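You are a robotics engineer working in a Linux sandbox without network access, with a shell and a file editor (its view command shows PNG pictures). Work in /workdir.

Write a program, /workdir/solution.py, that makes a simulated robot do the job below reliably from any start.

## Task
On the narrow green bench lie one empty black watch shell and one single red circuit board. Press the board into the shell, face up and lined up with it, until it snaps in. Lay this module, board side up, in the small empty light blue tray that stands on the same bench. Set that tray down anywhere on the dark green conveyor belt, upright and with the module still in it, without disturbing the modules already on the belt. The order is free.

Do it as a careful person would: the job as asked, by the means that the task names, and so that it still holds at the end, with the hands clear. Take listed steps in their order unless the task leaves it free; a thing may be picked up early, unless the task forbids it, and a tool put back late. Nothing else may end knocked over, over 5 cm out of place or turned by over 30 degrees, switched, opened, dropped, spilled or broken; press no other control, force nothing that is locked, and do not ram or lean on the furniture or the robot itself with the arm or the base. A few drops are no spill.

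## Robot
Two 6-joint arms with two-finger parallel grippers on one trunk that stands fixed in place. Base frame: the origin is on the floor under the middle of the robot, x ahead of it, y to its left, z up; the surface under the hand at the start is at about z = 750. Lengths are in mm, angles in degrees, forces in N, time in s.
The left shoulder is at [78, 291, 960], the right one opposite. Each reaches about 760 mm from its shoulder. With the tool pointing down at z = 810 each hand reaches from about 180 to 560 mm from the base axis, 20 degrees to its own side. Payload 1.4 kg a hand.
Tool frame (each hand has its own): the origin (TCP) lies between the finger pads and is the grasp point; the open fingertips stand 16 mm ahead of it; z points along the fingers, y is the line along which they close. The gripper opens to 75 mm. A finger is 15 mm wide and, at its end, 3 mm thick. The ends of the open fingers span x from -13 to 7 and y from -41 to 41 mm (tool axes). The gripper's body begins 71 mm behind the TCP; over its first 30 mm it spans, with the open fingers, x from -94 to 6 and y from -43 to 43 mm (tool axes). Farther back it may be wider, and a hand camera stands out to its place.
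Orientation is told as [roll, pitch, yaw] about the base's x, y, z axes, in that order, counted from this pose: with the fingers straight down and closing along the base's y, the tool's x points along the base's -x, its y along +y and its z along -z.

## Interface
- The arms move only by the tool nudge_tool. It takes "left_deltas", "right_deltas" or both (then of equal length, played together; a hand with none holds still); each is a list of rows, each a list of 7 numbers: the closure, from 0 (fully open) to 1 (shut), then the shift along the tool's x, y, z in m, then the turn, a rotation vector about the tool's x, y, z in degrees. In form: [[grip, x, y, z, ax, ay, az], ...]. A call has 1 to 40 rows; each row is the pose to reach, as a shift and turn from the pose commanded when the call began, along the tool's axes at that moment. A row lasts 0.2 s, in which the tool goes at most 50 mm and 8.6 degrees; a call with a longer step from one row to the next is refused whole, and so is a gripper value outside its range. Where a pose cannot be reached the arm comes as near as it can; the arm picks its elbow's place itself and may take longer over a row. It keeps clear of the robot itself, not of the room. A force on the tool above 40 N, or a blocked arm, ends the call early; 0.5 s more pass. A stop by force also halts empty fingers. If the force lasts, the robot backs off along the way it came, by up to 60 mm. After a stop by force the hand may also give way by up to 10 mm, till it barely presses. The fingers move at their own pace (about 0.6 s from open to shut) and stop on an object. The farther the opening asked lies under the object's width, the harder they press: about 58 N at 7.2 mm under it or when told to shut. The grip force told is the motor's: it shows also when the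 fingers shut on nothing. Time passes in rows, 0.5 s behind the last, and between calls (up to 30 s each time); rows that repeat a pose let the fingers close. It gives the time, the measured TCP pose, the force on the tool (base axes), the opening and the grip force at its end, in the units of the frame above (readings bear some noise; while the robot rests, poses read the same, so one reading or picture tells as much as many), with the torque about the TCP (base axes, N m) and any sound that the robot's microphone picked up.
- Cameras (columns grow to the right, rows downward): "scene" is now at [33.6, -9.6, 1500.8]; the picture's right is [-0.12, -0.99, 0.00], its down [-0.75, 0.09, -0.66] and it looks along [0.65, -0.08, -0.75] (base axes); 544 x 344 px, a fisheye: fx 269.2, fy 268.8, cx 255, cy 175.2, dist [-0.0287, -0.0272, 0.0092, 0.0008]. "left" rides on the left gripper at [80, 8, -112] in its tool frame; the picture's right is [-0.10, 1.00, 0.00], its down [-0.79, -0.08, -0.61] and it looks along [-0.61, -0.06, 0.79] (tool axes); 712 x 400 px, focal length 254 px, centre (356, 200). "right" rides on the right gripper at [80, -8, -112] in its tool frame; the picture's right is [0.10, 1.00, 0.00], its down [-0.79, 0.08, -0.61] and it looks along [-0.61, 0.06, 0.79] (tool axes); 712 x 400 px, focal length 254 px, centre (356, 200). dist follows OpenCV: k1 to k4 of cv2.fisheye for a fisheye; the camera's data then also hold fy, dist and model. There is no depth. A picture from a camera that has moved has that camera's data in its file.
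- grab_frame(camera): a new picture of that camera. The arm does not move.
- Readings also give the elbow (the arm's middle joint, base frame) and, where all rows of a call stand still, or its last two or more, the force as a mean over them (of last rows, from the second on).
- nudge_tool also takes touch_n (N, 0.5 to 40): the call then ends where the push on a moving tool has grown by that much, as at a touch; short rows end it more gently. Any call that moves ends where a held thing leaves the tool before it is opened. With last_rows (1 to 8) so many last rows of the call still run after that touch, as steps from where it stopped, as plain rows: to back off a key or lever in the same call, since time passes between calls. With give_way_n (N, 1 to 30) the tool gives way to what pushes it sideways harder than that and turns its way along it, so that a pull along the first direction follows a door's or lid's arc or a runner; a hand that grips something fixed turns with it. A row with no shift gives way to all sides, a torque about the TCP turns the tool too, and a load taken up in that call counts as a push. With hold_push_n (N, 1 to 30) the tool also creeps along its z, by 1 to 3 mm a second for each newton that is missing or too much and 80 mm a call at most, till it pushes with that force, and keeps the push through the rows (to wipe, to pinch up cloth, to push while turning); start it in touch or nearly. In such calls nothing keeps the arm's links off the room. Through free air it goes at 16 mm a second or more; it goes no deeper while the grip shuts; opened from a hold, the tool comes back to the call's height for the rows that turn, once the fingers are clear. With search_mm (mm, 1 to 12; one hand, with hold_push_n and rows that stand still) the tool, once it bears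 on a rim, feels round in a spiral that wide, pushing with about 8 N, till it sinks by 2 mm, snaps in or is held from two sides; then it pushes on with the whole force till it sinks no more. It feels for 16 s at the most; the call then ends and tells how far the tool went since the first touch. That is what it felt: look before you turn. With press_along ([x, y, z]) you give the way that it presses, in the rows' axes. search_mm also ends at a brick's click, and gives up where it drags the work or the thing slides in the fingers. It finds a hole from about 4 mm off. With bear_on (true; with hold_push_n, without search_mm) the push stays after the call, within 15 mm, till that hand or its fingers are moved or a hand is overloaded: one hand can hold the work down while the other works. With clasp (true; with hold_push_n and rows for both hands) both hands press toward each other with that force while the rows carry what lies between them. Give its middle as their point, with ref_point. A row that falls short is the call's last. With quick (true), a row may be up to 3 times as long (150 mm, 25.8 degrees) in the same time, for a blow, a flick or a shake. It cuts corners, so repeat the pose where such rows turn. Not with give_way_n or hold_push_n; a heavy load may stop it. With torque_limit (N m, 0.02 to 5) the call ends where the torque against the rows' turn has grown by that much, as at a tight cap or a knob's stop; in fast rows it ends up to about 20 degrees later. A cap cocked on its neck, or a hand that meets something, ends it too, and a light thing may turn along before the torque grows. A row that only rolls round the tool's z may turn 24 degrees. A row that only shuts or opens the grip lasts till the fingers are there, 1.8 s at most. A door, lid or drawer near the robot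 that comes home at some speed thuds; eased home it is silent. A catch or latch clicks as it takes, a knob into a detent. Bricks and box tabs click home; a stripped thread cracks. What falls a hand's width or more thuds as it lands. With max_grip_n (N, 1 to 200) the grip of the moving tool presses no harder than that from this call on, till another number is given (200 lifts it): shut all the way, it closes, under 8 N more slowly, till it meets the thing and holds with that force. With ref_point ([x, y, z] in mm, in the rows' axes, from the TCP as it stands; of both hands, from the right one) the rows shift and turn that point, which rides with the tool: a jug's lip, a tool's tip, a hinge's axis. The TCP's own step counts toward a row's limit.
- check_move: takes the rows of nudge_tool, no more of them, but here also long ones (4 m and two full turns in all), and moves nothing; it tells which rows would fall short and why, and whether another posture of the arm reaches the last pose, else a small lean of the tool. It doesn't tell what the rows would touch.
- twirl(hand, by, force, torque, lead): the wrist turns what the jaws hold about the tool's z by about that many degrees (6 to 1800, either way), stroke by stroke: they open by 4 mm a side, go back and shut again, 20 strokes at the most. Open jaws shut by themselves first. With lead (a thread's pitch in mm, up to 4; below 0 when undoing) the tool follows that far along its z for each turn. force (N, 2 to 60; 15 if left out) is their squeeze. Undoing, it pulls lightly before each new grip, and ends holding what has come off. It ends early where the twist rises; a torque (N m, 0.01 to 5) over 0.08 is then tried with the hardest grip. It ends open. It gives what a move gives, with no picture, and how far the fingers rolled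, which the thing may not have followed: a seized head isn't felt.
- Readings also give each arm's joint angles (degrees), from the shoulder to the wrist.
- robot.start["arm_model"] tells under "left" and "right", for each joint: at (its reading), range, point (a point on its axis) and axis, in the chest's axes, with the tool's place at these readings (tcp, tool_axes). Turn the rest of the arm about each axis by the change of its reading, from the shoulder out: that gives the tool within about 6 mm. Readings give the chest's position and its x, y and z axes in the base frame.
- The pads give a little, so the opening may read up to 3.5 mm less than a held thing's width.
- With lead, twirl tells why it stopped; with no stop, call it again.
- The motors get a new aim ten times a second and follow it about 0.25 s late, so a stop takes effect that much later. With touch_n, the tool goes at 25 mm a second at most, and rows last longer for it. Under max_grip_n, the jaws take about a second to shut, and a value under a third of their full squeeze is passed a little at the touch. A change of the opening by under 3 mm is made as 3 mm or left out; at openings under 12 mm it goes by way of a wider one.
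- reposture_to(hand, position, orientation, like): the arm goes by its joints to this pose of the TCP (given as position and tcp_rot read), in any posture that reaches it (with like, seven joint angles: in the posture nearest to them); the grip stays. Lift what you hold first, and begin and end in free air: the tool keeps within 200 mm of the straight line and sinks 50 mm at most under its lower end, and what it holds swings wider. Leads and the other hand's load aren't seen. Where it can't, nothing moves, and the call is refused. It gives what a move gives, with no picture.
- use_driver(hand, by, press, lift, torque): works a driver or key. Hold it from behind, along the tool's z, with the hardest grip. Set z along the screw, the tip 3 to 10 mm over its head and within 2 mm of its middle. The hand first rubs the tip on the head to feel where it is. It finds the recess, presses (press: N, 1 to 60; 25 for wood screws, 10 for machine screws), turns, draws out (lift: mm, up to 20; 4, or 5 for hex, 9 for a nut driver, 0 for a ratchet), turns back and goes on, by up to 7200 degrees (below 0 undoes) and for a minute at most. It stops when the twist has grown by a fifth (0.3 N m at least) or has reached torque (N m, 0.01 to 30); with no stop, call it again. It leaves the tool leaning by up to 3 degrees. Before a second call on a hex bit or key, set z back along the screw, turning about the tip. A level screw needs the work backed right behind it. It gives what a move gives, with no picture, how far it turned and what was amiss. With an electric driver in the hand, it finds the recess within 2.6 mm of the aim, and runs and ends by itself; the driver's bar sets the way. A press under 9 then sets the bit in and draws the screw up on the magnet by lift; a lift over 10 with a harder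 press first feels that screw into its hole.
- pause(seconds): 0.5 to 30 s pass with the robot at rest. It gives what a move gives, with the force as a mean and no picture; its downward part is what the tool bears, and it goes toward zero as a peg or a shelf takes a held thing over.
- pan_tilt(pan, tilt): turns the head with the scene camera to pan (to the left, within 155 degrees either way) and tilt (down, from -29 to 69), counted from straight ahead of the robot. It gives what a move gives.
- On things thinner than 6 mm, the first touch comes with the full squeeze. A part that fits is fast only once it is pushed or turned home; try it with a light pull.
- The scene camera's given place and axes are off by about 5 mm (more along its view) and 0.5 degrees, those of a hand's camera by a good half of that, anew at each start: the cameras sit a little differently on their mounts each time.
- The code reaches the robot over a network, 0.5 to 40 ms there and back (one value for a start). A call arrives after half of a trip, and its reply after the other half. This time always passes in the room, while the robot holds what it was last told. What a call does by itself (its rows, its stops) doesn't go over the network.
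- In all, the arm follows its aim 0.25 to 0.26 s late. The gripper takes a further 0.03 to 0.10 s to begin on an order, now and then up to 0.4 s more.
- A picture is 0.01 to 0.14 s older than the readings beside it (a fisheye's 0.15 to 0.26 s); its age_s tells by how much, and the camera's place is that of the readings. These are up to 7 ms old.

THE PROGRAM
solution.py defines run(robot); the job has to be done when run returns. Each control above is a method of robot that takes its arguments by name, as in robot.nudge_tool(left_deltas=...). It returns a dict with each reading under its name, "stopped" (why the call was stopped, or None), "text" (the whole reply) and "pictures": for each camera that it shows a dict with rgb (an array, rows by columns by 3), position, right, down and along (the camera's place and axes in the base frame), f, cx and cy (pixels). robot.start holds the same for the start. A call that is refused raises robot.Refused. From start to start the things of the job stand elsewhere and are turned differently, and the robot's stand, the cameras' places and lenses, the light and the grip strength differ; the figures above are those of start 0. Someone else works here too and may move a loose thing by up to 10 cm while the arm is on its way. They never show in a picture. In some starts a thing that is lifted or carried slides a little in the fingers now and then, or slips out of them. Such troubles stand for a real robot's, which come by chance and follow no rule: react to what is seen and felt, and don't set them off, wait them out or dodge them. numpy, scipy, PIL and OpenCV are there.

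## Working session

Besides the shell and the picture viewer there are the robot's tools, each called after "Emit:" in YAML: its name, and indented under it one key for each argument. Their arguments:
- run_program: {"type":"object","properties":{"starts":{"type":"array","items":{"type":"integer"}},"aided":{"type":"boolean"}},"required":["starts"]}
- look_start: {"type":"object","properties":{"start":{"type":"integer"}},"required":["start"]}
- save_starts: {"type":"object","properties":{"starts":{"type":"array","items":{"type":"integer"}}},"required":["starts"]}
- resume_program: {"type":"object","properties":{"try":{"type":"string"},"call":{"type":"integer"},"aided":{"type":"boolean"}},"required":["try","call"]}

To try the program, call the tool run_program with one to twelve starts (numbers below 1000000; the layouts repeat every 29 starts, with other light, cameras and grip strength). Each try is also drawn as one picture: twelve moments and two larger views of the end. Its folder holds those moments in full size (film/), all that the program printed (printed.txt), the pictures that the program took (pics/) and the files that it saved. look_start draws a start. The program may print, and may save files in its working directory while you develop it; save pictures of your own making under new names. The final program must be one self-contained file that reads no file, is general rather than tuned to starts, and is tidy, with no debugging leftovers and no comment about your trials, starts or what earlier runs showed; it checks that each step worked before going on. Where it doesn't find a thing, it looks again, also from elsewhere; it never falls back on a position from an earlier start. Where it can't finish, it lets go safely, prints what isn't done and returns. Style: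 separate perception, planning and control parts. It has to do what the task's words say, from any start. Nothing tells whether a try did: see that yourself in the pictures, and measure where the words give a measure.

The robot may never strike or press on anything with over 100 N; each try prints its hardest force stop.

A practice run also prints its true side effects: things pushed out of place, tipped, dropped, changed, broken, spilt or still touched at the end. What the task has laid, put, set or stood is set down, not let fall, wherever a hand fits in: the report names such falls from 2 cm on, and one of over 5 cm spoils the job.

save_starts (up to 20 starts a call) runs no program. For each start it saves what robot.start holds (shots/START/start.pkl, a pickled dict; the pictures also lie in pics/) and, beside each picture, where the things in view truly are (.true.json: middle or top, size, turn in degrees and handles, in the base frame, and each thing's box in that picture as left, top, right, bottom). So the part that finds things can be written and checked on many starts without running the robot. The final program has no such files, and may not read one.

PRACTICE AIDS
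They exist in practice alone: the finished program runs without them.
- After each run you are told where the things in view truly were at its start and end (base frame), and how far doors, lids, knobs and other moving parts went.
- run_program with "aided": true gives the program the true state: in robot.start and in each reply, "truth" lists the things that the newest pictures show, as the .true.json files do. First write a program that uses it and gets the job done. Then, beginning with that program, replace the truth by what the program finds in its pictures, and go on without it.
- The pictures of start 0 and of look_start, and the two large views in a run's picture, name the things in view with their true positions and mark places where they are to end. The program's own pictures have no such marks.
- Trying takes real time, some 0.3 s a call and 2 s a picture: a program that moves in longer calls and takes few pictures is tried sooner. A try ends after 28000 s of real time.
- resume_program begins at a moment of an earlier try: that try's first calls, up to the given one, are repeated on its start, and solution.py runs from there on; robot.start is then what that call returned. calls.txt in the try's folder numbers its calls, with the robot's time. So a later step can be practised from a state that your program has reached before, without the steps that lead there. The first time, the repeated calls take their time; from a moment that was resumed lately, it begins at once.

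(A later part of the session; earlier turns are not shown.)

Emit:
run_program:
  starts: [0,1,3,7,12,13,14,18,19,22,23,27]
  aided: true

```text
start 0: the program crashed; ended at 9 s after 11 calls; force stops 0; side effects: none; picture: runs/014_start0/film.png
truly, at the start (base frame, mm): wet-glued watch module middle [258.0, -46.0, 755.0], turned 126.0 degrees; small light blue tray top [294.0, 184.0, 754.0], turned 165.0 degrees; small light blue tray middle [294.0, 184.0, 774.0], turned 165.0 degrees; green conveyor belt middle [666.0, 0.0, 711.0], turned 90.0 degrees; wet-glued red circuit board middle [362.0, -127.0, 754.0], turned 90.0 degrees; red circuit board middle [274.0, -386.0, 792.0], turned 118.0 degrees; red circuit board middle [243.0, -378.0, 779.0], turned 26.0 degrees; red circuit board middle [235.0, -389.0, 786.0], turned 68.0 degrees; red circuit board middle [332.0, -396.0, 782.0], turned 158.0 degrees; red circuit board middle [310.0, -397.0, 786.0], turned 84.0 degrees; fitted red circuit board middle [569.0, 223.0, 752.0], turned -94.0 degrees; fitted red circuit board middle [551.0, -208.0, 758.0], turned 125.0 degrees; red circuit board middle [349.0, -413.0, 801.0], turned 38.0 degrees; black watch module middle [578.0, 236.0, 751.0], turned -94.0 degrees; red circuit board middle [229.0, -404.0, 794.0], turned -158.0 degrees; black watch module middle [553.0, -223.0, 751.0], turned 125.0 degrees
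truly, at the end (base frame, mm): wet-glued watch module middle [258.0, -46.0, 755.0], turned 126.0 degrees; small light blue tray top [294.0, 184.0, 754.0], turned 165.0 degrees; small light blue tray middle [294.0, 184.0, 774.0], turned 165.0 degrees; green conveyor belt middle [666.0, 0.0, 711.0], turned 90.0 degrees; red circuit board middle [234.0, -493.0, 796.0], turned 111.0 degrees; red circuit board middle [249.0, -483.0, 786.0], turned 137.0 degrees; red circuit board middle [229.0, -404.0, 794.0], turned -158.0 degrees; red circuit board middle [219.0, -519.0, 781.0], turned -176.0 degrees; red circuit board middle [253.0, -426.0, 786.0], turned -60.0 degrees; red circuit board middle [248.0, -479.0, 780.0], turned 11.0 degrees; red circuit board middle [226.0, -520.0, 776.0], turned -163.0 degrees; red circuit board middle [255.0, -420.0, 789.0], turned 23.0 degrees; red circuit board middle [263.0, -522.0, 788.0], turned -104.0 degrees; red circuit board middle [252.0, -412.0, 783.0], turned -45.0 degrees; red circuit board middle [251.0, -436.0, 775.0], turned -57.0 degrees; red circuit board middle [235.0, -389.0, 786.0], turned 68.0 degrees
Traceback (most recent call last):
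  File "solution.py", line 617, in run
    try: job(Spy(robot))
         ~~~^^^^^^^^^^^^
  File "solution.py", line 624, in job
    A=arms['right']; robot.tag='cal'; calib(A);
                                      ~~~~~^^^
  File "solution.py", line 615, in calib
    m=fit_mount(shots,A.mount); print('mount',m[:3,3]-A.mount[:3,3]); A.mount=m
                                              ~^^^^^^
TypeError: 'NoneType' object is not subscriptable

start 1: the program crashed; ended at 10 s after 11 calls; force stops 0; side effects: none; picture: runs/014_start1/film.png
truly, at the start (base frame, mm): wet-glued watch module middle [283.0, -3.0, 755.0], turned -101.0 degrees; small light blue tray top [341.0, 160.0, 754.0], turned -172.0 degrees; small light blue tray middle [341.0, 160.0, 774.0], turned -172.0 degrees; green conveyor belt middle [716.0, 0.0, 711.0], turned 90.0 degrees; wet-glued red circuit board middle [412.0, -127.0, 754.0], turned 90.0 degrees; red circuit board middle [324.0, -386.0, 792.0], turned 118.0 degrees; red circuit board middle [285.0, -389.0, 786.0], turned 68.0 degrees; red circuit board middle [293.0, -378.0, 779.0], turned 26.0 degrees; red circuit board middle [360.0, -397.0, 786.0], turned 84.0 degrees; red circuit board middle [382.0, -396.0, 782.0], turned 158.0 degrees; red circuit board middle [279.0, -404.0, 794.0], turned -158.0 degrees; red circuit board middle [305.0, -420.0, 789.0], turned 23.0 degrees; red circuit board middle [302.0, -412.0, 783.0], turned -45.0 degrees; red circuit board middle [303.0, -426.0, 786.0], turned -60.0 degrees; red circuit board middle [399.0, -413.0, 801.0], turned 38.0 degrees; red circuit board middle [387.0, -418.0, 785.0], turned -24.0 degrees
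truly, at the end (base frame, mm): wet-glued watch module middle [283.0, -3.0, 755.0], turned -101.0 degrees; small light blue tray top [341.0, 160.0, 754.0], turned -172.0 degrees; small light blue tray middle [341.0, 160.0, 774.0], turned -172.0 degrees; green conveyor belt middle [716.0, 0.0, 711.0], turned 90.0 degrees; red circuit board middle [284.0, -493.0, 796.0], turned 111.0 degrees; red circuit board middle [279.0, -404.0, 794.0], turned -158.0 degrees; red circuit board middle [269.0, -519.0, 781.0], turned -176.0 degrees; red circuit board middle [299.0, -483.0, 786.0], turned 137.0 degrees; red circuit board middle [276.0, -520.0, 776.0], turned -163.0 degrees; red circuit board middle [285.0, -389.0, 786.0], turned 68.0 degrees; red circuit board middle [303.0, -426.0, 786.0], turned -60.0 degrees; red circuit board middle [305.0, -420.0, 789.0], turned 23.0 degrees; red circuit board middle [298.0, -479.0, 780.0], turned 11.0 degrees; red circuit board middle [302.0, -412.0, 783.0], turned -45.0 degrees; red circuit board middle [301.0, -436.0, 775.0], turned -57.0 degrees; red circuit board middle [313.0, -522.0, 788.0], turned -104.0 degrees
Traceback (most recent call last):
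  File "solution.py", line 617, in run
    try: job(Spy(robot))
         ~~~^^^^^^^^^^^^
  File "solution.py", line 624, in job
    A=arms['right']; robot.tag='cal'; calib(A);
                                      ~~~~~^^^
  File "solution.py", line 615, in calib
    m=fit_mount(shots,A.mount); print('mount',m[:3,3]-A.mount[:3,3]); A.mount=m
                                              ~^^^^^^
TypeError: 'NoneType' object is not subscriptable

start 3: the program crashed; ended at 9 s after 11 calls; force stops 0; side effects: none; picture: runs/014_start3/film.png
truly, at the start (base frame, mm): wet-glued watch module middle [471.0, -196.0, 755.0], turned 157.0 degrees; small light blue tray top [400.0, 25.0, 754.0], turned 144.0 degrees; small light blue tray middle [400.0, 25.0, 774.0], turned 144.0 degrees; green conveyor belt middle [716.0, -50.0, 711.0], turned 90.0 degrees; red circuit board middle [279.0, -454.0, 794.0], turned -158.0 degrees; red circuit board middle [284.0, -543.0, 796.0], turned 111.0 degrees; red circuit board middle [303.0, -476.0, 786.0], turned -60.0 degrees; red circuit board middle [299.0, -533.0, 786.0], turned 137.0 degrees; red circuit board middle [285.0, -439.0, 786.0], turned 68.0 degrees; red circuit board middle [305.0, -470.0, 789.0], turned 23.0 degrees; red circuit board middle [269.0, -569.0, 781.0], turned -176.0 degrees; red circuit board middle [302.0, -462.0, 783.0], turned -45.0 degrees; red circuit board middle [298.0, -529.0, 780.0], turned 11.0 degrees; red circuit board middle [301.0, -486.0, 775.0], turned -57.0 degrees; red circuit board middle [324.0, -436.0, 792.0], turned 118.0 degrees; red circuit board middle [276.0, -570.0, 776.0], turned -163.0 degrees
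truly, at the end (base frame, mm): wet-glued watch module middle [471.0, -196.0, 755.0], turned 157.0 degrees; small light blue tray top [400.0, 25.0, 754.0], turned 144.0 degrees; small light blue tray middle [400.0, 25.0, 774.0], turned 144.0 degrees; green conveyor belt middle [716.0, -50.0, 711.0], turned 90.0 degrees; red circuit board middle [279.0, -454.0, 794.0], turned -158.0 degrees; red circuit board middle [285.0, -439.0, 786.0], turned 68.0 degrees; red circuit board middle [284.0, -543.0, 796.0], turned 111.0 degrees; red circuit board middle [303.0, -476.0, 786.0], turned -60.0 degrees; red circuit board middle [305.0, -470.0, 789.0], turned 23.0 degrees; red circuit board middle [293.0, -428.0, 779.0], turned 26.0 degrees; red circuit board middle [324.0, -436.0, 792.0], turned 118.0 degrees; red circuit board middle [299.0, -533.0, 786.0], turned 137.0 degrees; red circuit board middle [269.0, -569.0, 781.0], turned -176.0 degrees; red circuit board middle [301.0, -486.0, 775.0], turned -57.0 degrees; red circuit board middle [298.0, -529.0, 780.0], turned 11.0 degrees; red circuit board middle [276.0, -570.0, 776.0], turned -163.0 degrees
Traceback (most recent call last):
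  File "solution.py", line 617, in run
    try: job(Spy(robot))
         ~~~^^^^^^^^^^^^
  File "solution.py", line 624, in job
    A=arms['right']; robot.tag='cal'; calib(A);
                                      ~~~~~^^^
  File "solution.py", line 615, in calib
    m=fit_mount(shots,A.mount); print('mount',m[:3,3]-A.mount[:3,3]); A.mount=m
                                              ~^^^^^^
TypeError: 'NoneType' object is not subscriptable

start 7: the program crashed; ended at 12 s after 12 calls; force stops 0; side effects: none; picture: runs/014_start7/film.png
truly, at the start (base frame, mm): wet-glued watch module middle [316.0, -192.0, 755.0], turned -156.0 degrees; small light blue tray top [309.0, -18.0, 754.0], turned 102.0 degrees; small light blue tray middle [309.0, -18.0, 774.0], turned 102.0 degrees; green conveyor belt middle [666.0, -150.0, 711.0], turned 90.0 degrees; wet-glued red circuit board middle [362.0, -277.0, 754.0], turned 90.0 degrees; red circuit board middle [274.0, -536.0, 792.0], turned 118.0 degrees; fitted red circuit board middle [551.0, -358.0, 758.0], turned 125.0 degrees; red circuit board middle [243.0, -528.0, 779.0], turned 26.0 degrees; red circuit board middle [235.0, -539.0, 786.0], turned 68.0 degrees; red circuit board middle [332.0, -546.0, 782.0], turned 158.0 degrees; red circuit board middle [310.0, -547.0, 786.0], turned 84.0 degrees; black watch module middle [553.0, -373.0, 751.0], turned 125.0 degrees; red circuit board middle [349.0, -563.0, 801.0], turned 38.0 degrees; red circuit board middle [229.0, -554.0, 794.0], turned -158.0 degrees; red circuit board middle [255.0, -570.0, 789.0], turned 23.0 degrees; red circuit board middle [337.0, -568.0, 785.0], turned -24.0 degrees
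truly, at the end (base frame, mm): wet-glued watch module middle [316.0, -192.0, 755.0], turned -156.0 degrees; small light blue tray top [309.0, -18.0, 754.0], turned 102.0 degrees; small light blue tray middle [309.0, -18.0, 774.0], turned 102.0 degrees; green conveyor belt middle [666.0, -150.0, 711.0], turned 90.0 degrees; wet-glued red circuit board middle [362.0, -277.0, 754.0], turned 90.0 degrees; black tweezers middle [300.0, 400.0, 755.0], turned 90.0 degrees; fitted red circuit board middle [551.0, -358.0, 758.0], turned 125.0 degrees; black watch module middle [553.0, -373.0, 751.0], turned 125.0 degrees; red circuit board middle [332.0, -546.0, 782.0], turned 158.0 degrees; red circuit board middle [310.0, -547.0, 786.0], turned 84.0 degrees; red circuit board middle [349.0, -563.0, 801.0], turned 38.0 degrees; red circuit board middle [392.0, -560.0, 782.0], turned 144.0 degrees; red circuit board middle [337.0, -568.0, 785.0], turned -24.0 degrees; red circuit board middle [340.0, -592.0, 782.0], turned 17.0 degrees; red circuit board middle [345.0, -588.0, 778.0], turned 23.0 degrees; red circuit board middle [433.0, -579.0, 790.0], turned 45.0 degrees
mount [-8.12  4.68 14.35]
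   !! 12 nudge_tool ['the right forearm leant on something, up to 54 N', 'stopped in row 7 (right hand): the arm was blocked; the commanded pose is now the measured one']
Traceback (most recent call last):
  File "solution.py", line 617, in run
    try: job(Spy(robot))
         ~~~^^^^^^^^^^^^
  File "solution.py", line 626, in job
    A.move(shift(x,-250,900)@DOWN,42);A.move(shift(x,S[1,3],850)@DOWN,42); robot.tag='look'; A.picture()
    ~~~~~~^^^^^^^^^^^^^^^^^^^^^^^^^^^
  File "solution.py", line 543, in move
    self.follow(self.chain.line(self.pose, goal, step))
    ~~~~~~~~~~~^^^^^^^^^^^^^^^^^^^^^^^^^^^^^^^^^^^^^^^^
  File "solution.py", line 538, in follow
    self.send(commands)
    ~~~~~~~~~^^^^^^^^^^
  File "solution.py", line 527, in send
    raise Trouble(self.reading["stopped"] or f"the {self.hand} arm fell short")
<run_path>.Trouble: stopped in row 7 (right hand): the arm was blocked; the commanded pose is now the measured one

start 12: the program crashed; ended at 9 s after 11 calls; force stops 0; side effects: none; picture: runs/014_start12/film.png
truly, at the start (base frame, mm): wet-glued watch module middle [349.0, -36.0, 755.0], turned -165.0 degrees; small light blue tray top [300.0, 101.0, 754.0], turned -80.0 degrees; small light blue tray middle [300.0, 101.0, 774.0], turned -80.0 degrees; green conveyor belt middle [666.0, 0.0, 711.0], turned 90.0 degrees; wet-glued red circuit board middle [362.0, -127.0, 754.0], turned 90.0 degrees; red circuit board middle [274.0, -386.0, 792.0], turned 118.0 degrees; red circuit board middle [243.0, -378.0, 779.0], turned 26.0 degrees; red circuit board middle [235.0, -389.0, 786.0], turned 68.0 degrees; red circuit board middle [332.0, -396.0, 782.0], turned 158.0 degrees; red circuit board middle [310.0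, -397.0, 786.0], turned 84.0 degrees; red circuit board middle [349.0, -413.0, 801.0], turned 38.0 degrees; red circuit board middle [229.0, -404.0, 794.0], turned -158.0 degrees; fitted red circuit board middle [551.0, -208.0, 758.0], turned 125.0 degrees; red circuit board middle [255.0, -420.0, 789.0], turned 23.0 degrees; red circuit board middle [337.0, -418.0, 785.0], turned -24.0 degrees; red circuit board middle [252.0, -412.0, 783.0], turned -45.0 degrees
truly, at the end (base frame, mm): wet-glued watch module middle [349.0, -36.0, 755.0], turned -165.0 degrees; small light blue tray top [300.0, 101.0, 754.0], turned -80.0 degrees; small light blue tray middle [300.0, 101.0, 774.0], turned -80.0 degrees; green conveyor belt middle [666.0, 0.0, 711.0], turned 90.0 degrees; red circuit board middle [234.0, -493.0, 796.0], turned 111.0 degrees; red circuit board middle [229.0, -404.0, 794.0], turned -158.0 degrees; red circuit board middle [249.0, -483.0, 786.0], turned 137.0 degrees; red circuit board middle [219.0, -519.0, 781.0], turned -176.0 degrees; red circuit board middle [253.0, -426.0, 786.0], turned -60.0 degrees; red circuit board middle [248.0, -479.0, 780.0], turned 11.0 degrees; red circuit board middle [226.0, -520.0, 776.0], turned -163.0 degrees; red circuit board middle [255.0, -420.0, 789.0], turned 23.0 degrees; red circuit board middle [252.0, -412.0, 783.0], turned -45.0 degrees; red circuit board middle [263.0, -522.0, 788.0], turned -104.0 degrees; red circuit board middle [251.0, -436.0, 775.0], turned -57.0 degrees; red circuit board middle [235.0, -389.0, 786.0], turned 68.0 degrees
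Traceback (most recent call last):
  File "solution.py", line 617, in run
    try: job(Spy(robot))
         ~~~^^^^^^^^^^^^
  File "solution.py", line 624, in job
    A=arms['right']; robot.tag='cal'; calib(A);
                                      ~~~~~^^^
  File "solution.py", line 615, in calib
    m=fit_mount(shots,A.mount); print('mount',m[:3,3]-A.mount[:3,3]); A.mount=m
                                              ~^^^^^^
TypeError: 'NoneType' object is not subscriptable

start 13: the program ran to its end; ended at 13 s after 14 calls; force stops 0; side effects: none; picture: runs/014_start13/film.png
truly, at the start (base frame, mm): wet-glued watch module middle [355.0, -113.0, 755.0], turned -92.0 degrees; small light blue tray top [439.0, 213.0, 754.0], turned 100.0 degrees; small light blue tray middle [439.0, 213.0, 774.0], turned 100.0 degrees; green conveyor belt middle [716.0, 0.0, 711.0], turned 90.0 degrees; wet-glued red circuit board middle [412.0, -127.0, 754.0], turned 90.0 degrees; red circuit board middle [324.0, -386.0, 792.0], turned 118.0 degrees; red circuit board middle [285.0, -389.0, 786.0], turned 68.0 degrees; red circuit board middle [293.0, -378.0, 779.0], turned 26.0 degrees; fitted red circuit board middle [619.0, 223.0, 752.0], turned -94.0 degrees; black watch module middle [628.0, 236.0, 751.0], turned -94.0 degrees; red circuit board middle [360.0, -397.0, 786.0], turned 84.0 degrees; red circuit board middle [382.0, -396.0, 782.0], turned 158.0 degrees; red circuit board middle [279.0, -404.0, 794.0], turned -158.0 degrees; red circuit board middle [305.0, -420.0, 789.0], turned 23.0 degrees; red circuit board middle [302.0, -412.0, 783.0], turned -45.0 degrees; red circuit board middle [303.0, -426.0, 786.0], turned -60.0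 degrees
truly, at the end (base frame, mm): wet-glued watch module middle [355.0, -113.0, 755.0], turned -92.0 degrees; small light blue tray top [439.0, 213.0, 754.0], turned 100.0 degrees; small light blue tray middle [439.0, 213.0, 774.0], turned 100.0 degrees; green conveyor belt middle [716.0, 0.0, 711.0], turned 90.0 degrees; wet-glued red circuit board middle [412.0, -127.0, 754.0], turned 90.0 degrees; fitted red circuit board middle [601.0, -208.0, 758.0], turned 125.0 degrees; black tweezers middle [350.0, 550.0, 755.0], turned 90.0 degrees; black watch module middle [603.0, -223.0, 751.0], turned 125.0 degrees; red circuit board middle [285.0, -389.0, 786.0], turned 68.0 degrees; red circuit board middle [442.0, -410.0, 782.0], turned 144.0 degrees; red circuit board middle [483.0, -429.0, 790.0], turned 45.0 degrees; red circuit board middle [482.0, -425.0, 797.0], turned 30.0 degrees; red circuit board middle [486.0, -434.0, 776.0], turned -24.0 degrees; red circuit board middle [484.0, -430.0, 787.0], turned -33.0 degrees; small blue board tray middle [379.0, -468.0, 777.0], turned 83.0 degrees; antistatic foam pad middle [379.0, -468.0, 764.0], turned 84.0 degrees
mount [ 1.06  0.12 -0.87]

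start 14: the program ran to its end; ended at 13 s after 14 calls; force stops 0; side effects: none; picture: runs/014_start14/film.png
truly, at the start (base frame, mm): wet-glued watch module middle [478.0, -65.0, 755.0], turned -14.0 degrees; small light blue tray top [371.0, 214.0, 754.0], turned 69.0 degrees; small light blue tray middle [371.0, 214.0, 774.0], turned 69.0 degrees; green conveyor belt middle [715.0, 0.0, 711.0], turned 90.0 degrees; red circuit board middle [284.0, -493.0, 796.0], turned 111.0 degrees; red circuit board middle [299.0, -483.0, 786.0], turned 137.0 degrees; red circuit board middle [279.0, -404.0, 794.0], turned -158.0 degrees; red circuit board middle [303.0, -426.0, 786.0], turned -60.0 degrees; red circuit board middle [269.0, -519.0, 781.0], turned -176.0 degrees; red circuit board middle [299.0, -479.0, 780.0], turned 11.0 degrees; red circuit board middle [305.0, -420.0, 789.0], turned 23.0 degrees; red circuit board middle [276.0, -520.0, 776.0], turned -163.0 degrees; red circuit board middle [313.0, -521.0, 788.0], turned -104.0 degrees; red circuit board middle [302.0, -412.0, 783.0], turned -45.0 degrees; red circuit board middle [301.0, -435.0, 775.0], turned -57.0 degrees; red circuit board middle [285.0, -389.0, 786.0], turned 68.0 degrees
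truly, at the end (base frame, mm): wet-glued watch module middle [478.0, -65.0, 755.0], turned -14.0 degrees; small light blue tray top [371.0, 214.0, 754.0], turned 69.0 degrees; small light blue tray middle [371.0, 214.0, 774.0], turned 69.0 degrees; green conveyor belt middle [715.0, 0.0, 711.0], turned 90.0 degrees; wet-glued red circuit board middle [413.0, -127.0, 754.0], turned 90.0 degrees; black tweezers middle [350.0, 550.0, 755.0], turned 90.0 degrees; fitted red circuit board middle [601.0, -207.0, 758.0], turned 125.0 degrees; black watch module middle [603.0, -223.0, 751.0], turned 125.0 degrees; red circuit board middle [442.0, -410.0, 782.0], turned 144.0 degrees; red circuit board middle [483.0, -429.0, 790.0], turned 45.0 degrees; fitted red circuit board middle [619.0, 223.0, 752.0], turned -94.0 degrees; red circuit board middle [482.0, -425.0, 797.0], turned 31.0 degrees; red circuit board middle [485.0, -429.0, 787.0], turned -33.0 degrees; red circuit board middle [482.0, -444.0, 797.0], turned 32.0 degrees; black watch module middle [628.0, 237.0, 751.0], turned -94.0 degrees; small blue board tray middle [379.0, -468.0, 777.0], turned 84.0 degrees
mount [-0.41 -1.93  1.  ]

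start 18: the program crashed; ended at 9 s after 11 calls; force stops 0; side effects: none; picture: runs/014_start18/film.png
truly, at the start (base frame, mm): wet-glued watch module middle [307.0, -202.0, 755.0], turned 109.0 degrees; small light blue tray top [297.0, 176.0, 754.0], turned 77.0 degrees; small light blue tray middle [297.0, 176.0, 774.0], turned 77.0 degrees; green conveyor belt middle [666.0, -50.0, 711.0], turned 90.0 degrees; wet-glued red circuit board middle [362.0, -177.0, 754.0], turned 90.0 degrees; red circuit board middle [274.0, -436.0, 792.0], turned 118.0 degrees; red circuit board middle [332.0, -446.0, 782.0], turned 158.0 degrees; red circuit board middle [310.0, -447.0, 786.0], turned 84.0 degrees; fitted red circuit board middle [551.0, -258.0, 758.0], turned 125.0 degrees; red circuit board middle [349.0, -463.0, 801.0], turned 38.0 degrees; red circuit board middle [235.0, -439.0, 786.0], turned 68.0 degrees; black watch module middle [553.0, -273.0, 751.0], turned 125.0 degrees; red circuit board middle [392.0, -460.0, 782.0], turned 144.0 degrees; red circuit board middle [337.0, -468.0, 785.0], turned -24.0 degrees; red circuit board middle [229.0, -454.0, 794.0], turned -158.0 degrees; red circuit board middle [255.0, -470.0, 789.0], turned 23.0 degrees
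truly, at the end (base frame, mm): wet-glued watch module middle [307.0, -202.0, 755.0], turned 109.0 degrees; small light blue tray top [297.0, 176.0, 754.0], turned 77.0 degrees; small light blue tray middle [297.0, 176.0, 774.0], turned 77.0 degrees; green conveyor belt middle [666.0, -50.0, 711.0], turned 90.0 degrees; red circuit board middle [229.0, -454.0, 794.0], turned -158.0 degrees; red circuit board middle [235.0, -439.0, 786.0], turned 68.0 degrees; red circuit board middle [253.0, -476.0, 786.0], turned -60.0 degrees; red circuit board middle [255.0, -470.0, 789.0], turned 23.0 degrees; red circuit board middle [252.0, -462.0, 783.0], turned -45.0 degrees; red circuit board middle [274.0, -436.0, 792.0], turned 118.0 degrees; red circuit board middle [234.0, -543.0, 796.0], turned 111.0 degrees; red circuit board middle [243.0, -428.0, 779.0], turned 26.0 degrees; red circuit board middle [251.0, -486.0, 775.0], turned -57.0 degrees; red circuit board middle [249.0, -533.0, 786.0], turned 137.0 degrees; red circuit board middle [248.0, -529.0, 780.0], turned 11.0 degrees; red circuit board middle [219.0, -569.0, 781.0], turned -176.0 degrees
Traceback (most recent call last):
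  File "solution.py", line 617, in run
    try: job(Spy(robot))
         ~~~^^^^^^^^^^^^
  File "solution.py", line 624, in job
    A=arms['right']; robot.tag='cal'; calib(A);
                                      ~~~~~^^^
  File "solution.py", line 615, in calib
    m=fit_mount(shots,A.mount); print('mount',m[:3,3]-A.mount[:3,3]); A.mount=m
                                              ~^^^^^^
TypeError: 'NoneType' object is not subscriptable

start 19: the program crashed; ended at 9 s after 11 calls; force stops 0; side effects: none; picture: runs/014_start19/film.png
truly, at the start (base frame, mm): wet-glued watch module middle [457.0, 51.0, 755.0], turned -99.0 degrees; small light blue tray top [419.0, 184.0, 754.0], turned 98.0 degrees; small light blue tray middle [419.0, 184.0, 774.0], turned 98.0 degrees; green conveyor belt middle [716.0, 50.0, 711.0], turned 90.0 degrees; wet-glued red circuit board middle [412.0, -77.0, 754.0], turned 90.0 degrees; red circuit board middle [324.0, -336.0, 792.0], turned 118.0 degrees; red circuit board middle [285.0, -339.0, 786.0], turned 68.0 degrees; red circuit board middle [293.0, -328.0, 779.0], turned 26.0 degrees; red circuit board middle [360.0, -347.0, 786.0], turned 84.0 degrees; red circuit board middle [279.0, -354.0, 794.0], turned -158.0 degrees; red circuit board middle [382.0, -346.0, 782.0], turned 158.0 degrees; red circuit board middle [305.0, -370.0, 789.0], turned 23.0 degrees; red circuit board middle [302.0, -362.0, 783.0], turned -45.0 degrees; red circuit board middle [303.0, -376.0, 786.0], turned -60.0 degrees; red circuit board middle [399.0, -363.0, 801.0], turned 38.0 degrees; red circuit board middle [387.0, -368.0, 785.0], turned -24.0 degrees
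truly, at the end (base frame, mm): wet-glued watch module middle [457.0, 51.0, 755.0], turned -99.0 degrees; small light blue tray top [419.0, 184.0, 754.0], turned 98.0 degrees; small light blue tray middle [419.0, 184.0, 774.0], turned 98.0 degrees; green conveyor belt middle [716.0, 50.0, 711.0], turned 90.0 degrees; red circuit board middle [284.0, -443.0, 796.0], turned 111.0 degrees; red circuit board middle [269.0, -469.0, 781.0], turned -176.0 degrees; red circuit board middle [276.0, -470.0, 776.0], turned -163.0 degrees; red circuit board middle [299.0, -433.0, 786.0], turned 137.0 degrees; red circuit board middle [313.0, -472.0, 788.0], turned -104.0 degrees; red circuit board middle [298.0, -429.0, 780.0], turned 11.0 degrees; red circuit board middle [285.0, -477.0, 779.0], turned -76.0 degrees; red circuit board middle [279.0, -354.0, 794.0], turned -158.0 degrees; red circuit board middle [312.0, -477.0, 786.0], turned -23.0 degrees; red circuit board middle [303.0, -376.0, 786.0], turned -60.0 degrees; red circuit board middle [305.0, -370.0, 789.0], turned 23.0 degrees; red circuit board middle [301.0, -386.0, 775.0], turned -57.0 degrees
Traceback (most recent call last):
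  File "solution.py", line 617, in run
    try: job(Spy(robot))
         ~~~^^^^^^^^^^^^
  File "solution.py", line 624, in job
    A=arms['right']; robot.tag='cal'; calib(A);
                                      ~~~~~^^^
  File "solution.py", line 615, in calib
    m=fit_mount(shots,A.mount); print('mount',m[:3,3]-A.mount[:3,3]); A.mount=m
                                              ~^^^^^^
TypeError: 'NoneType' object is not subscriptable

start 22: the program ran to its end; ended at 14 s after 14 calls; force stops 0; side effects: none; picture: runs/014_start22/film.png
truly, at the start (base frame, mm): wet-glued watch module middle [291.0, 53.0, 755.0], turned 108.0 degrees; small light blue tray top [373.0, 301.0, 754.0], turned 78.0 degrees; small light blue tray middle [373.0, 301.0, 774.0], turned 78.0 degrees; green conveyor belt middle [715.0, 50.0, 711.0], turned 90.0 degrees; wet-glued red circuit board middle [413.0, -77.0, 754.0], turned 90.0 degrees; fitted red circuit board middle [619.0, 273.0, 752.0], turned -94.0 degrees; red circuit board middle [285.0, -339.0, 786.0], turned 68.0 degrees; red circuit board middle [324.0, -336.0, 792.0], turned 118.0 degrees; red circuit board middle [293.0, -328.0, 779.0], turned 26.0 degrees; black watch module middle [628.0, 287.0, 751.0], turned -94.0 degrees; red circuit board middle [279.0, -354.0, 794.0], turned -158.0 degrees; black charger block middle [661.0, 204.0, 1164.0], turned 90.0 degrees; red circuit board middle [360.0, -347.0, 786.0], turned 84.0 degrees; red circuit board middle [382.0, -346.0, 782.0], turned 158.0 degrees; red circuit board middle [305.0, -370.0, 789.0], turned 23.0 degrees; red circuit board middle [302.0, -362.0, 783.0], turned -45.0 degrees
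truly, at the end (base frame, mm): wet-glued watch module middle [291.0, 53.0, 755.0], turned 108.0 degrees; small light blue tray top [373.0, 301.0, 754.0], turned 78.0 degrees; small light blue tray middle [373.0, 301.0, 774.0], turned 78.0 degrees; green conveyor belt middle [715.0, 50.0, 711.0], turned 90.0 degrees; wet-glued red circuit board middle [413.0, -77.0, 754.0], turned 90.0 degrees; black tweezers middle [350.0, 600.0, 755.0], turned 90.0 degrees; fitted red circuit board middle [601.0, -157.0, 758.0], turned 125.0 degrees; black watch module middle [603.0, -173.0, 751.0], turned 125.0 degrees; fitted red circuit board middle [619.0, 273.0, 752.0], turned -94.0 degrees; black watch module middle [628.0, 287.0, 751.0], turned -94.0 degrees
mount [ 3.43 -2.23 -2.45]

start 23: the program ran to its end; ended at 13 s after 14 calls; force stops 0; side effects: none; picture: runs/014_start23/film.png
truly, at the start (base frame, mm): wet-glued watch module middle [459.0, -64.0, 755.0], turned 174.0 degrees; small light blue tray top [341.0, 37.0, 754.0], turned 83.0 degrees; small light blue tray middle [341.0, 37.0, 774.0], turned 83.0 degrees; green conveyor belt middle [715.0, 0.0, 711.0], turned 90.0 degrees; wet-glued red circuit board middle [413.0, -127.0, 754.0], turned 90.0 degrees; red circuit board middle [324.0, -386.0, 792.0], turned 118.0 degrees; red circuit board middle [285.0, -389.0, 786.0], turned 68.0 degrees; red circuit board middle [293.0, -378.0, 779.0], turned 26.0 degrees; red circuit board middle [279.0, -404.0, 794.0], turned -158.0 degrees; red circuit board middle [360.0, -397.0, 786.0], turned 84.0 degrees; red circuit board middle [382.0, -396.0, 782.0], turned 158.0 degrees; fitted red circuit board middle [619.0, 223.0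, 752.0], turned -94.0 degrees; red circuit board middle [305.0, -420.0, 789.0], turned 23.0 degrees; red circuit board middle [302.0, -412.0, 783.0], turned -45.0 degrees; red circuit board middle [303.0, -426.0, 786.0], turned -60.0 degrees; red circuit board middle [399.0, -412.0, 801.0], turned 38.0 degrees
truly, at the end (base frame, mm): wet-glued watch module middle [459.0, -64.0, 755.0], turned 174.0 degrees; small light blue tray top [341.0, 37.0, 754.0], turned 83.0 degrees; small light blue tray middle [341.0, 37.0, 774.0], turned 83.0 degrees; green conveyor belt middle [715.0, 0.0, 711.0], turned 90.0 degrees; wet-glued red circuit board middle [413.0, -127.0, 754.0], turned 90.0 degrees; black tweezers middle [350.0, 550.0, 755.0], turned 90.0 degrees; fitted red circuit board middle [601.0, -207.0, 758.0], turned 125.0 degrees; black watch module middle [603.0, -223.0, 751.0], turned 125.0 degrees; red circuit board middle [483.0, -429.0, 790.0], turned 45.0 degrees; fitted red circuit board middle [619.0, 223.0, 752.0], turned -94.0 degrees; small blue board tray middle [379.0, -468.0, 777.0], turned 84.0 degrees; antistatic foam pad middle [379.0, -468.0, 764.0], turned 84.0 degrees; black watch module middle [628.0, 237.0, 751.0], turned -94.0 degrees; red circuit board middle [384.0, -488.0, 787.0], turned 25.0 degrees; red circuit board middle [299.0, -479.0, 780.0], turned 11.0 degrees; red circuit board middle [299.0, -483.0, 786.0], turned 137.0 degrees
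mount [ 3.48 -0.51 -6.37]

start 27: the program crashed; ended at 9 s after 11 calls; force stops 0; side effects: none; picture: runs/014_start27/film.png
truly, at the start (base frame, mm): wet-glued watch module middle [422.0, -107.0, 755.0], turned 133.0 degrees; small light blue tray top [347.0, 170.0, 754.0], turned -22.0 degrees; small light blue tray middle [347.0, 170.0, 774.0], turned -22.0 degrees; green conveyor belt middle [666.0, -50.0, 711.0], turned 90.0 degrees; wet-glued red circuit board middle [362.0, -177.0, 754.0], turned 90.0 degrees; fitted red circuit board middle [569.0, 173.0, 752.0], turned -94.0 degrees; black watch module middle [578.0, 186.0, 751.0], turned -94.0 degrees; red circuit board middle [274.0, -436.0, 792.0], turned 118.0 degrees; red circuit board middle [235.0, -439.0, 786.0], turned 68.0 degrees; red circuit board middle [243.0, -428.0, 779.0], turned 26.0 degrees; black charger block middle [611.0, 104.0, 1164.0], turned 90.0 degrees; red circuit board middle [332.0, -446.0, 782.0], turned 158.0 degrees; red circuit board middle [310.0, -447.0, 786.0], turned 84.0 degrees; red circuit board middle [229.0, -454.0, 794.0], turned -158.0 degrees; black charging puck middle [611.0, 110.0, 1180.0], turned 82.0 degrees; red circuit board middle [349.0, -463.0, 801.0], turned 38.0 degrees
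truly, at the end (base frame, mm): wet-glued watch module middle [422.0, -107.0, 755.0], turned 133.0 degrees; small light blue tray top [347.0, 170.0, 754.0], turned -22.0 degrees; small light blue tray middle [347.0, 170.0, 774.0], turned -22.0 degrees; green conveyor belt middle [666.0, -50.0, 711.0], turned 90.0 degrees; red circuit board middle [229.0, -454.0, 794.0], turned -158.0 degrees; red circuit board middle [253.0, -476.0, 786.0], turned -60.0 degrees; red circuit board middle [235.0, -439.0, 786.0], turned 68.0 degrees; red circuit board middle [255.0, -470.0, 789.0], turned 23.0 degrees; red circuit board middle [234.0, -543.0, 796.0], turned 111.0 degrees; red circuit board middle [252.0, -462.0, 783.0], turned -45.0 degrees; red circuit board middle [274.0, -436.0, 792.0], turned 118.0 degrees; red circuit board middle [249.0, -533.0, 786.0], turned 137.0 degrees; red circuit board middle [251.0, -486.0, 775.0], turned -57.0 degrees; red circuit board middle [243.0, -428.0, 779.0], turned 26.0 degrees; red circuit board middle [248.0, -529.0, 780.0], turned 11.0 degrees; red circuit board middle [219.0, -569.0, 781.0], turned -176.0 degrees
Traceback (most recent call last):
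  File "solution.py", line 617, in run
    try: job(Spy(robot))
         ~~~^^^^^^^^^^^^
  File "solution.py", line 624, in job
    A=arms['right']; robot.tag='cal'; calib(A);
                                      ~~~~~^^^
  File "solution.py", line 615, in calib
    m=fit_mount(shots,A.mount); print('mount',m[:3,3]-A.mount[:3,3]); A.mount=m
                                              ~^^^^^^
TypeError: 'NoneType' object is not subscriptable
```

```bash
cd /workdir; ls; ls src dev runs | head -100; wc -l src/*.py
```

```text
dev
mont.py
pics
runs
shots
solution.py
src
start0
tab.py
zoom.py
dev:
D.pkl
beam.py
crop.py
e1.py
e2.py
e3.py
e4.py
e5.py
e6.py
err1.py
err2.py
fing.py
fing2.py
fit0.py
fit1.py
fit2.py
kin.py
lib.py
lib0.py
old_chain.py
rect.py
sheet.py
t1.py
t2.py
t3.py
t4.py
t5.py
views_b.pkl
views_s.pkl
xarm.py
xlib.py

runs:
002_start1
004_start0
005_start0
006_start12
007_start12
008_start10
009_start10
010_start10
011_start10
012_start10
012_start26
012_start3
013_start26
014_start0
014_start1
014_start12
014_start13
014_start14
014_start18
014_start19
014_start22
014_start23
014_start27
014_start3
014_start7

src:
a_common.py
b_shapes.py
c_fit.py
f_chain.py
k_arm.py
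   97 src/a_common.py
   69 src/b_shapes.py
  222 src/c_fit.py
   81 src/f_chain.py
  101 src/k_arm.py
  570 total
```

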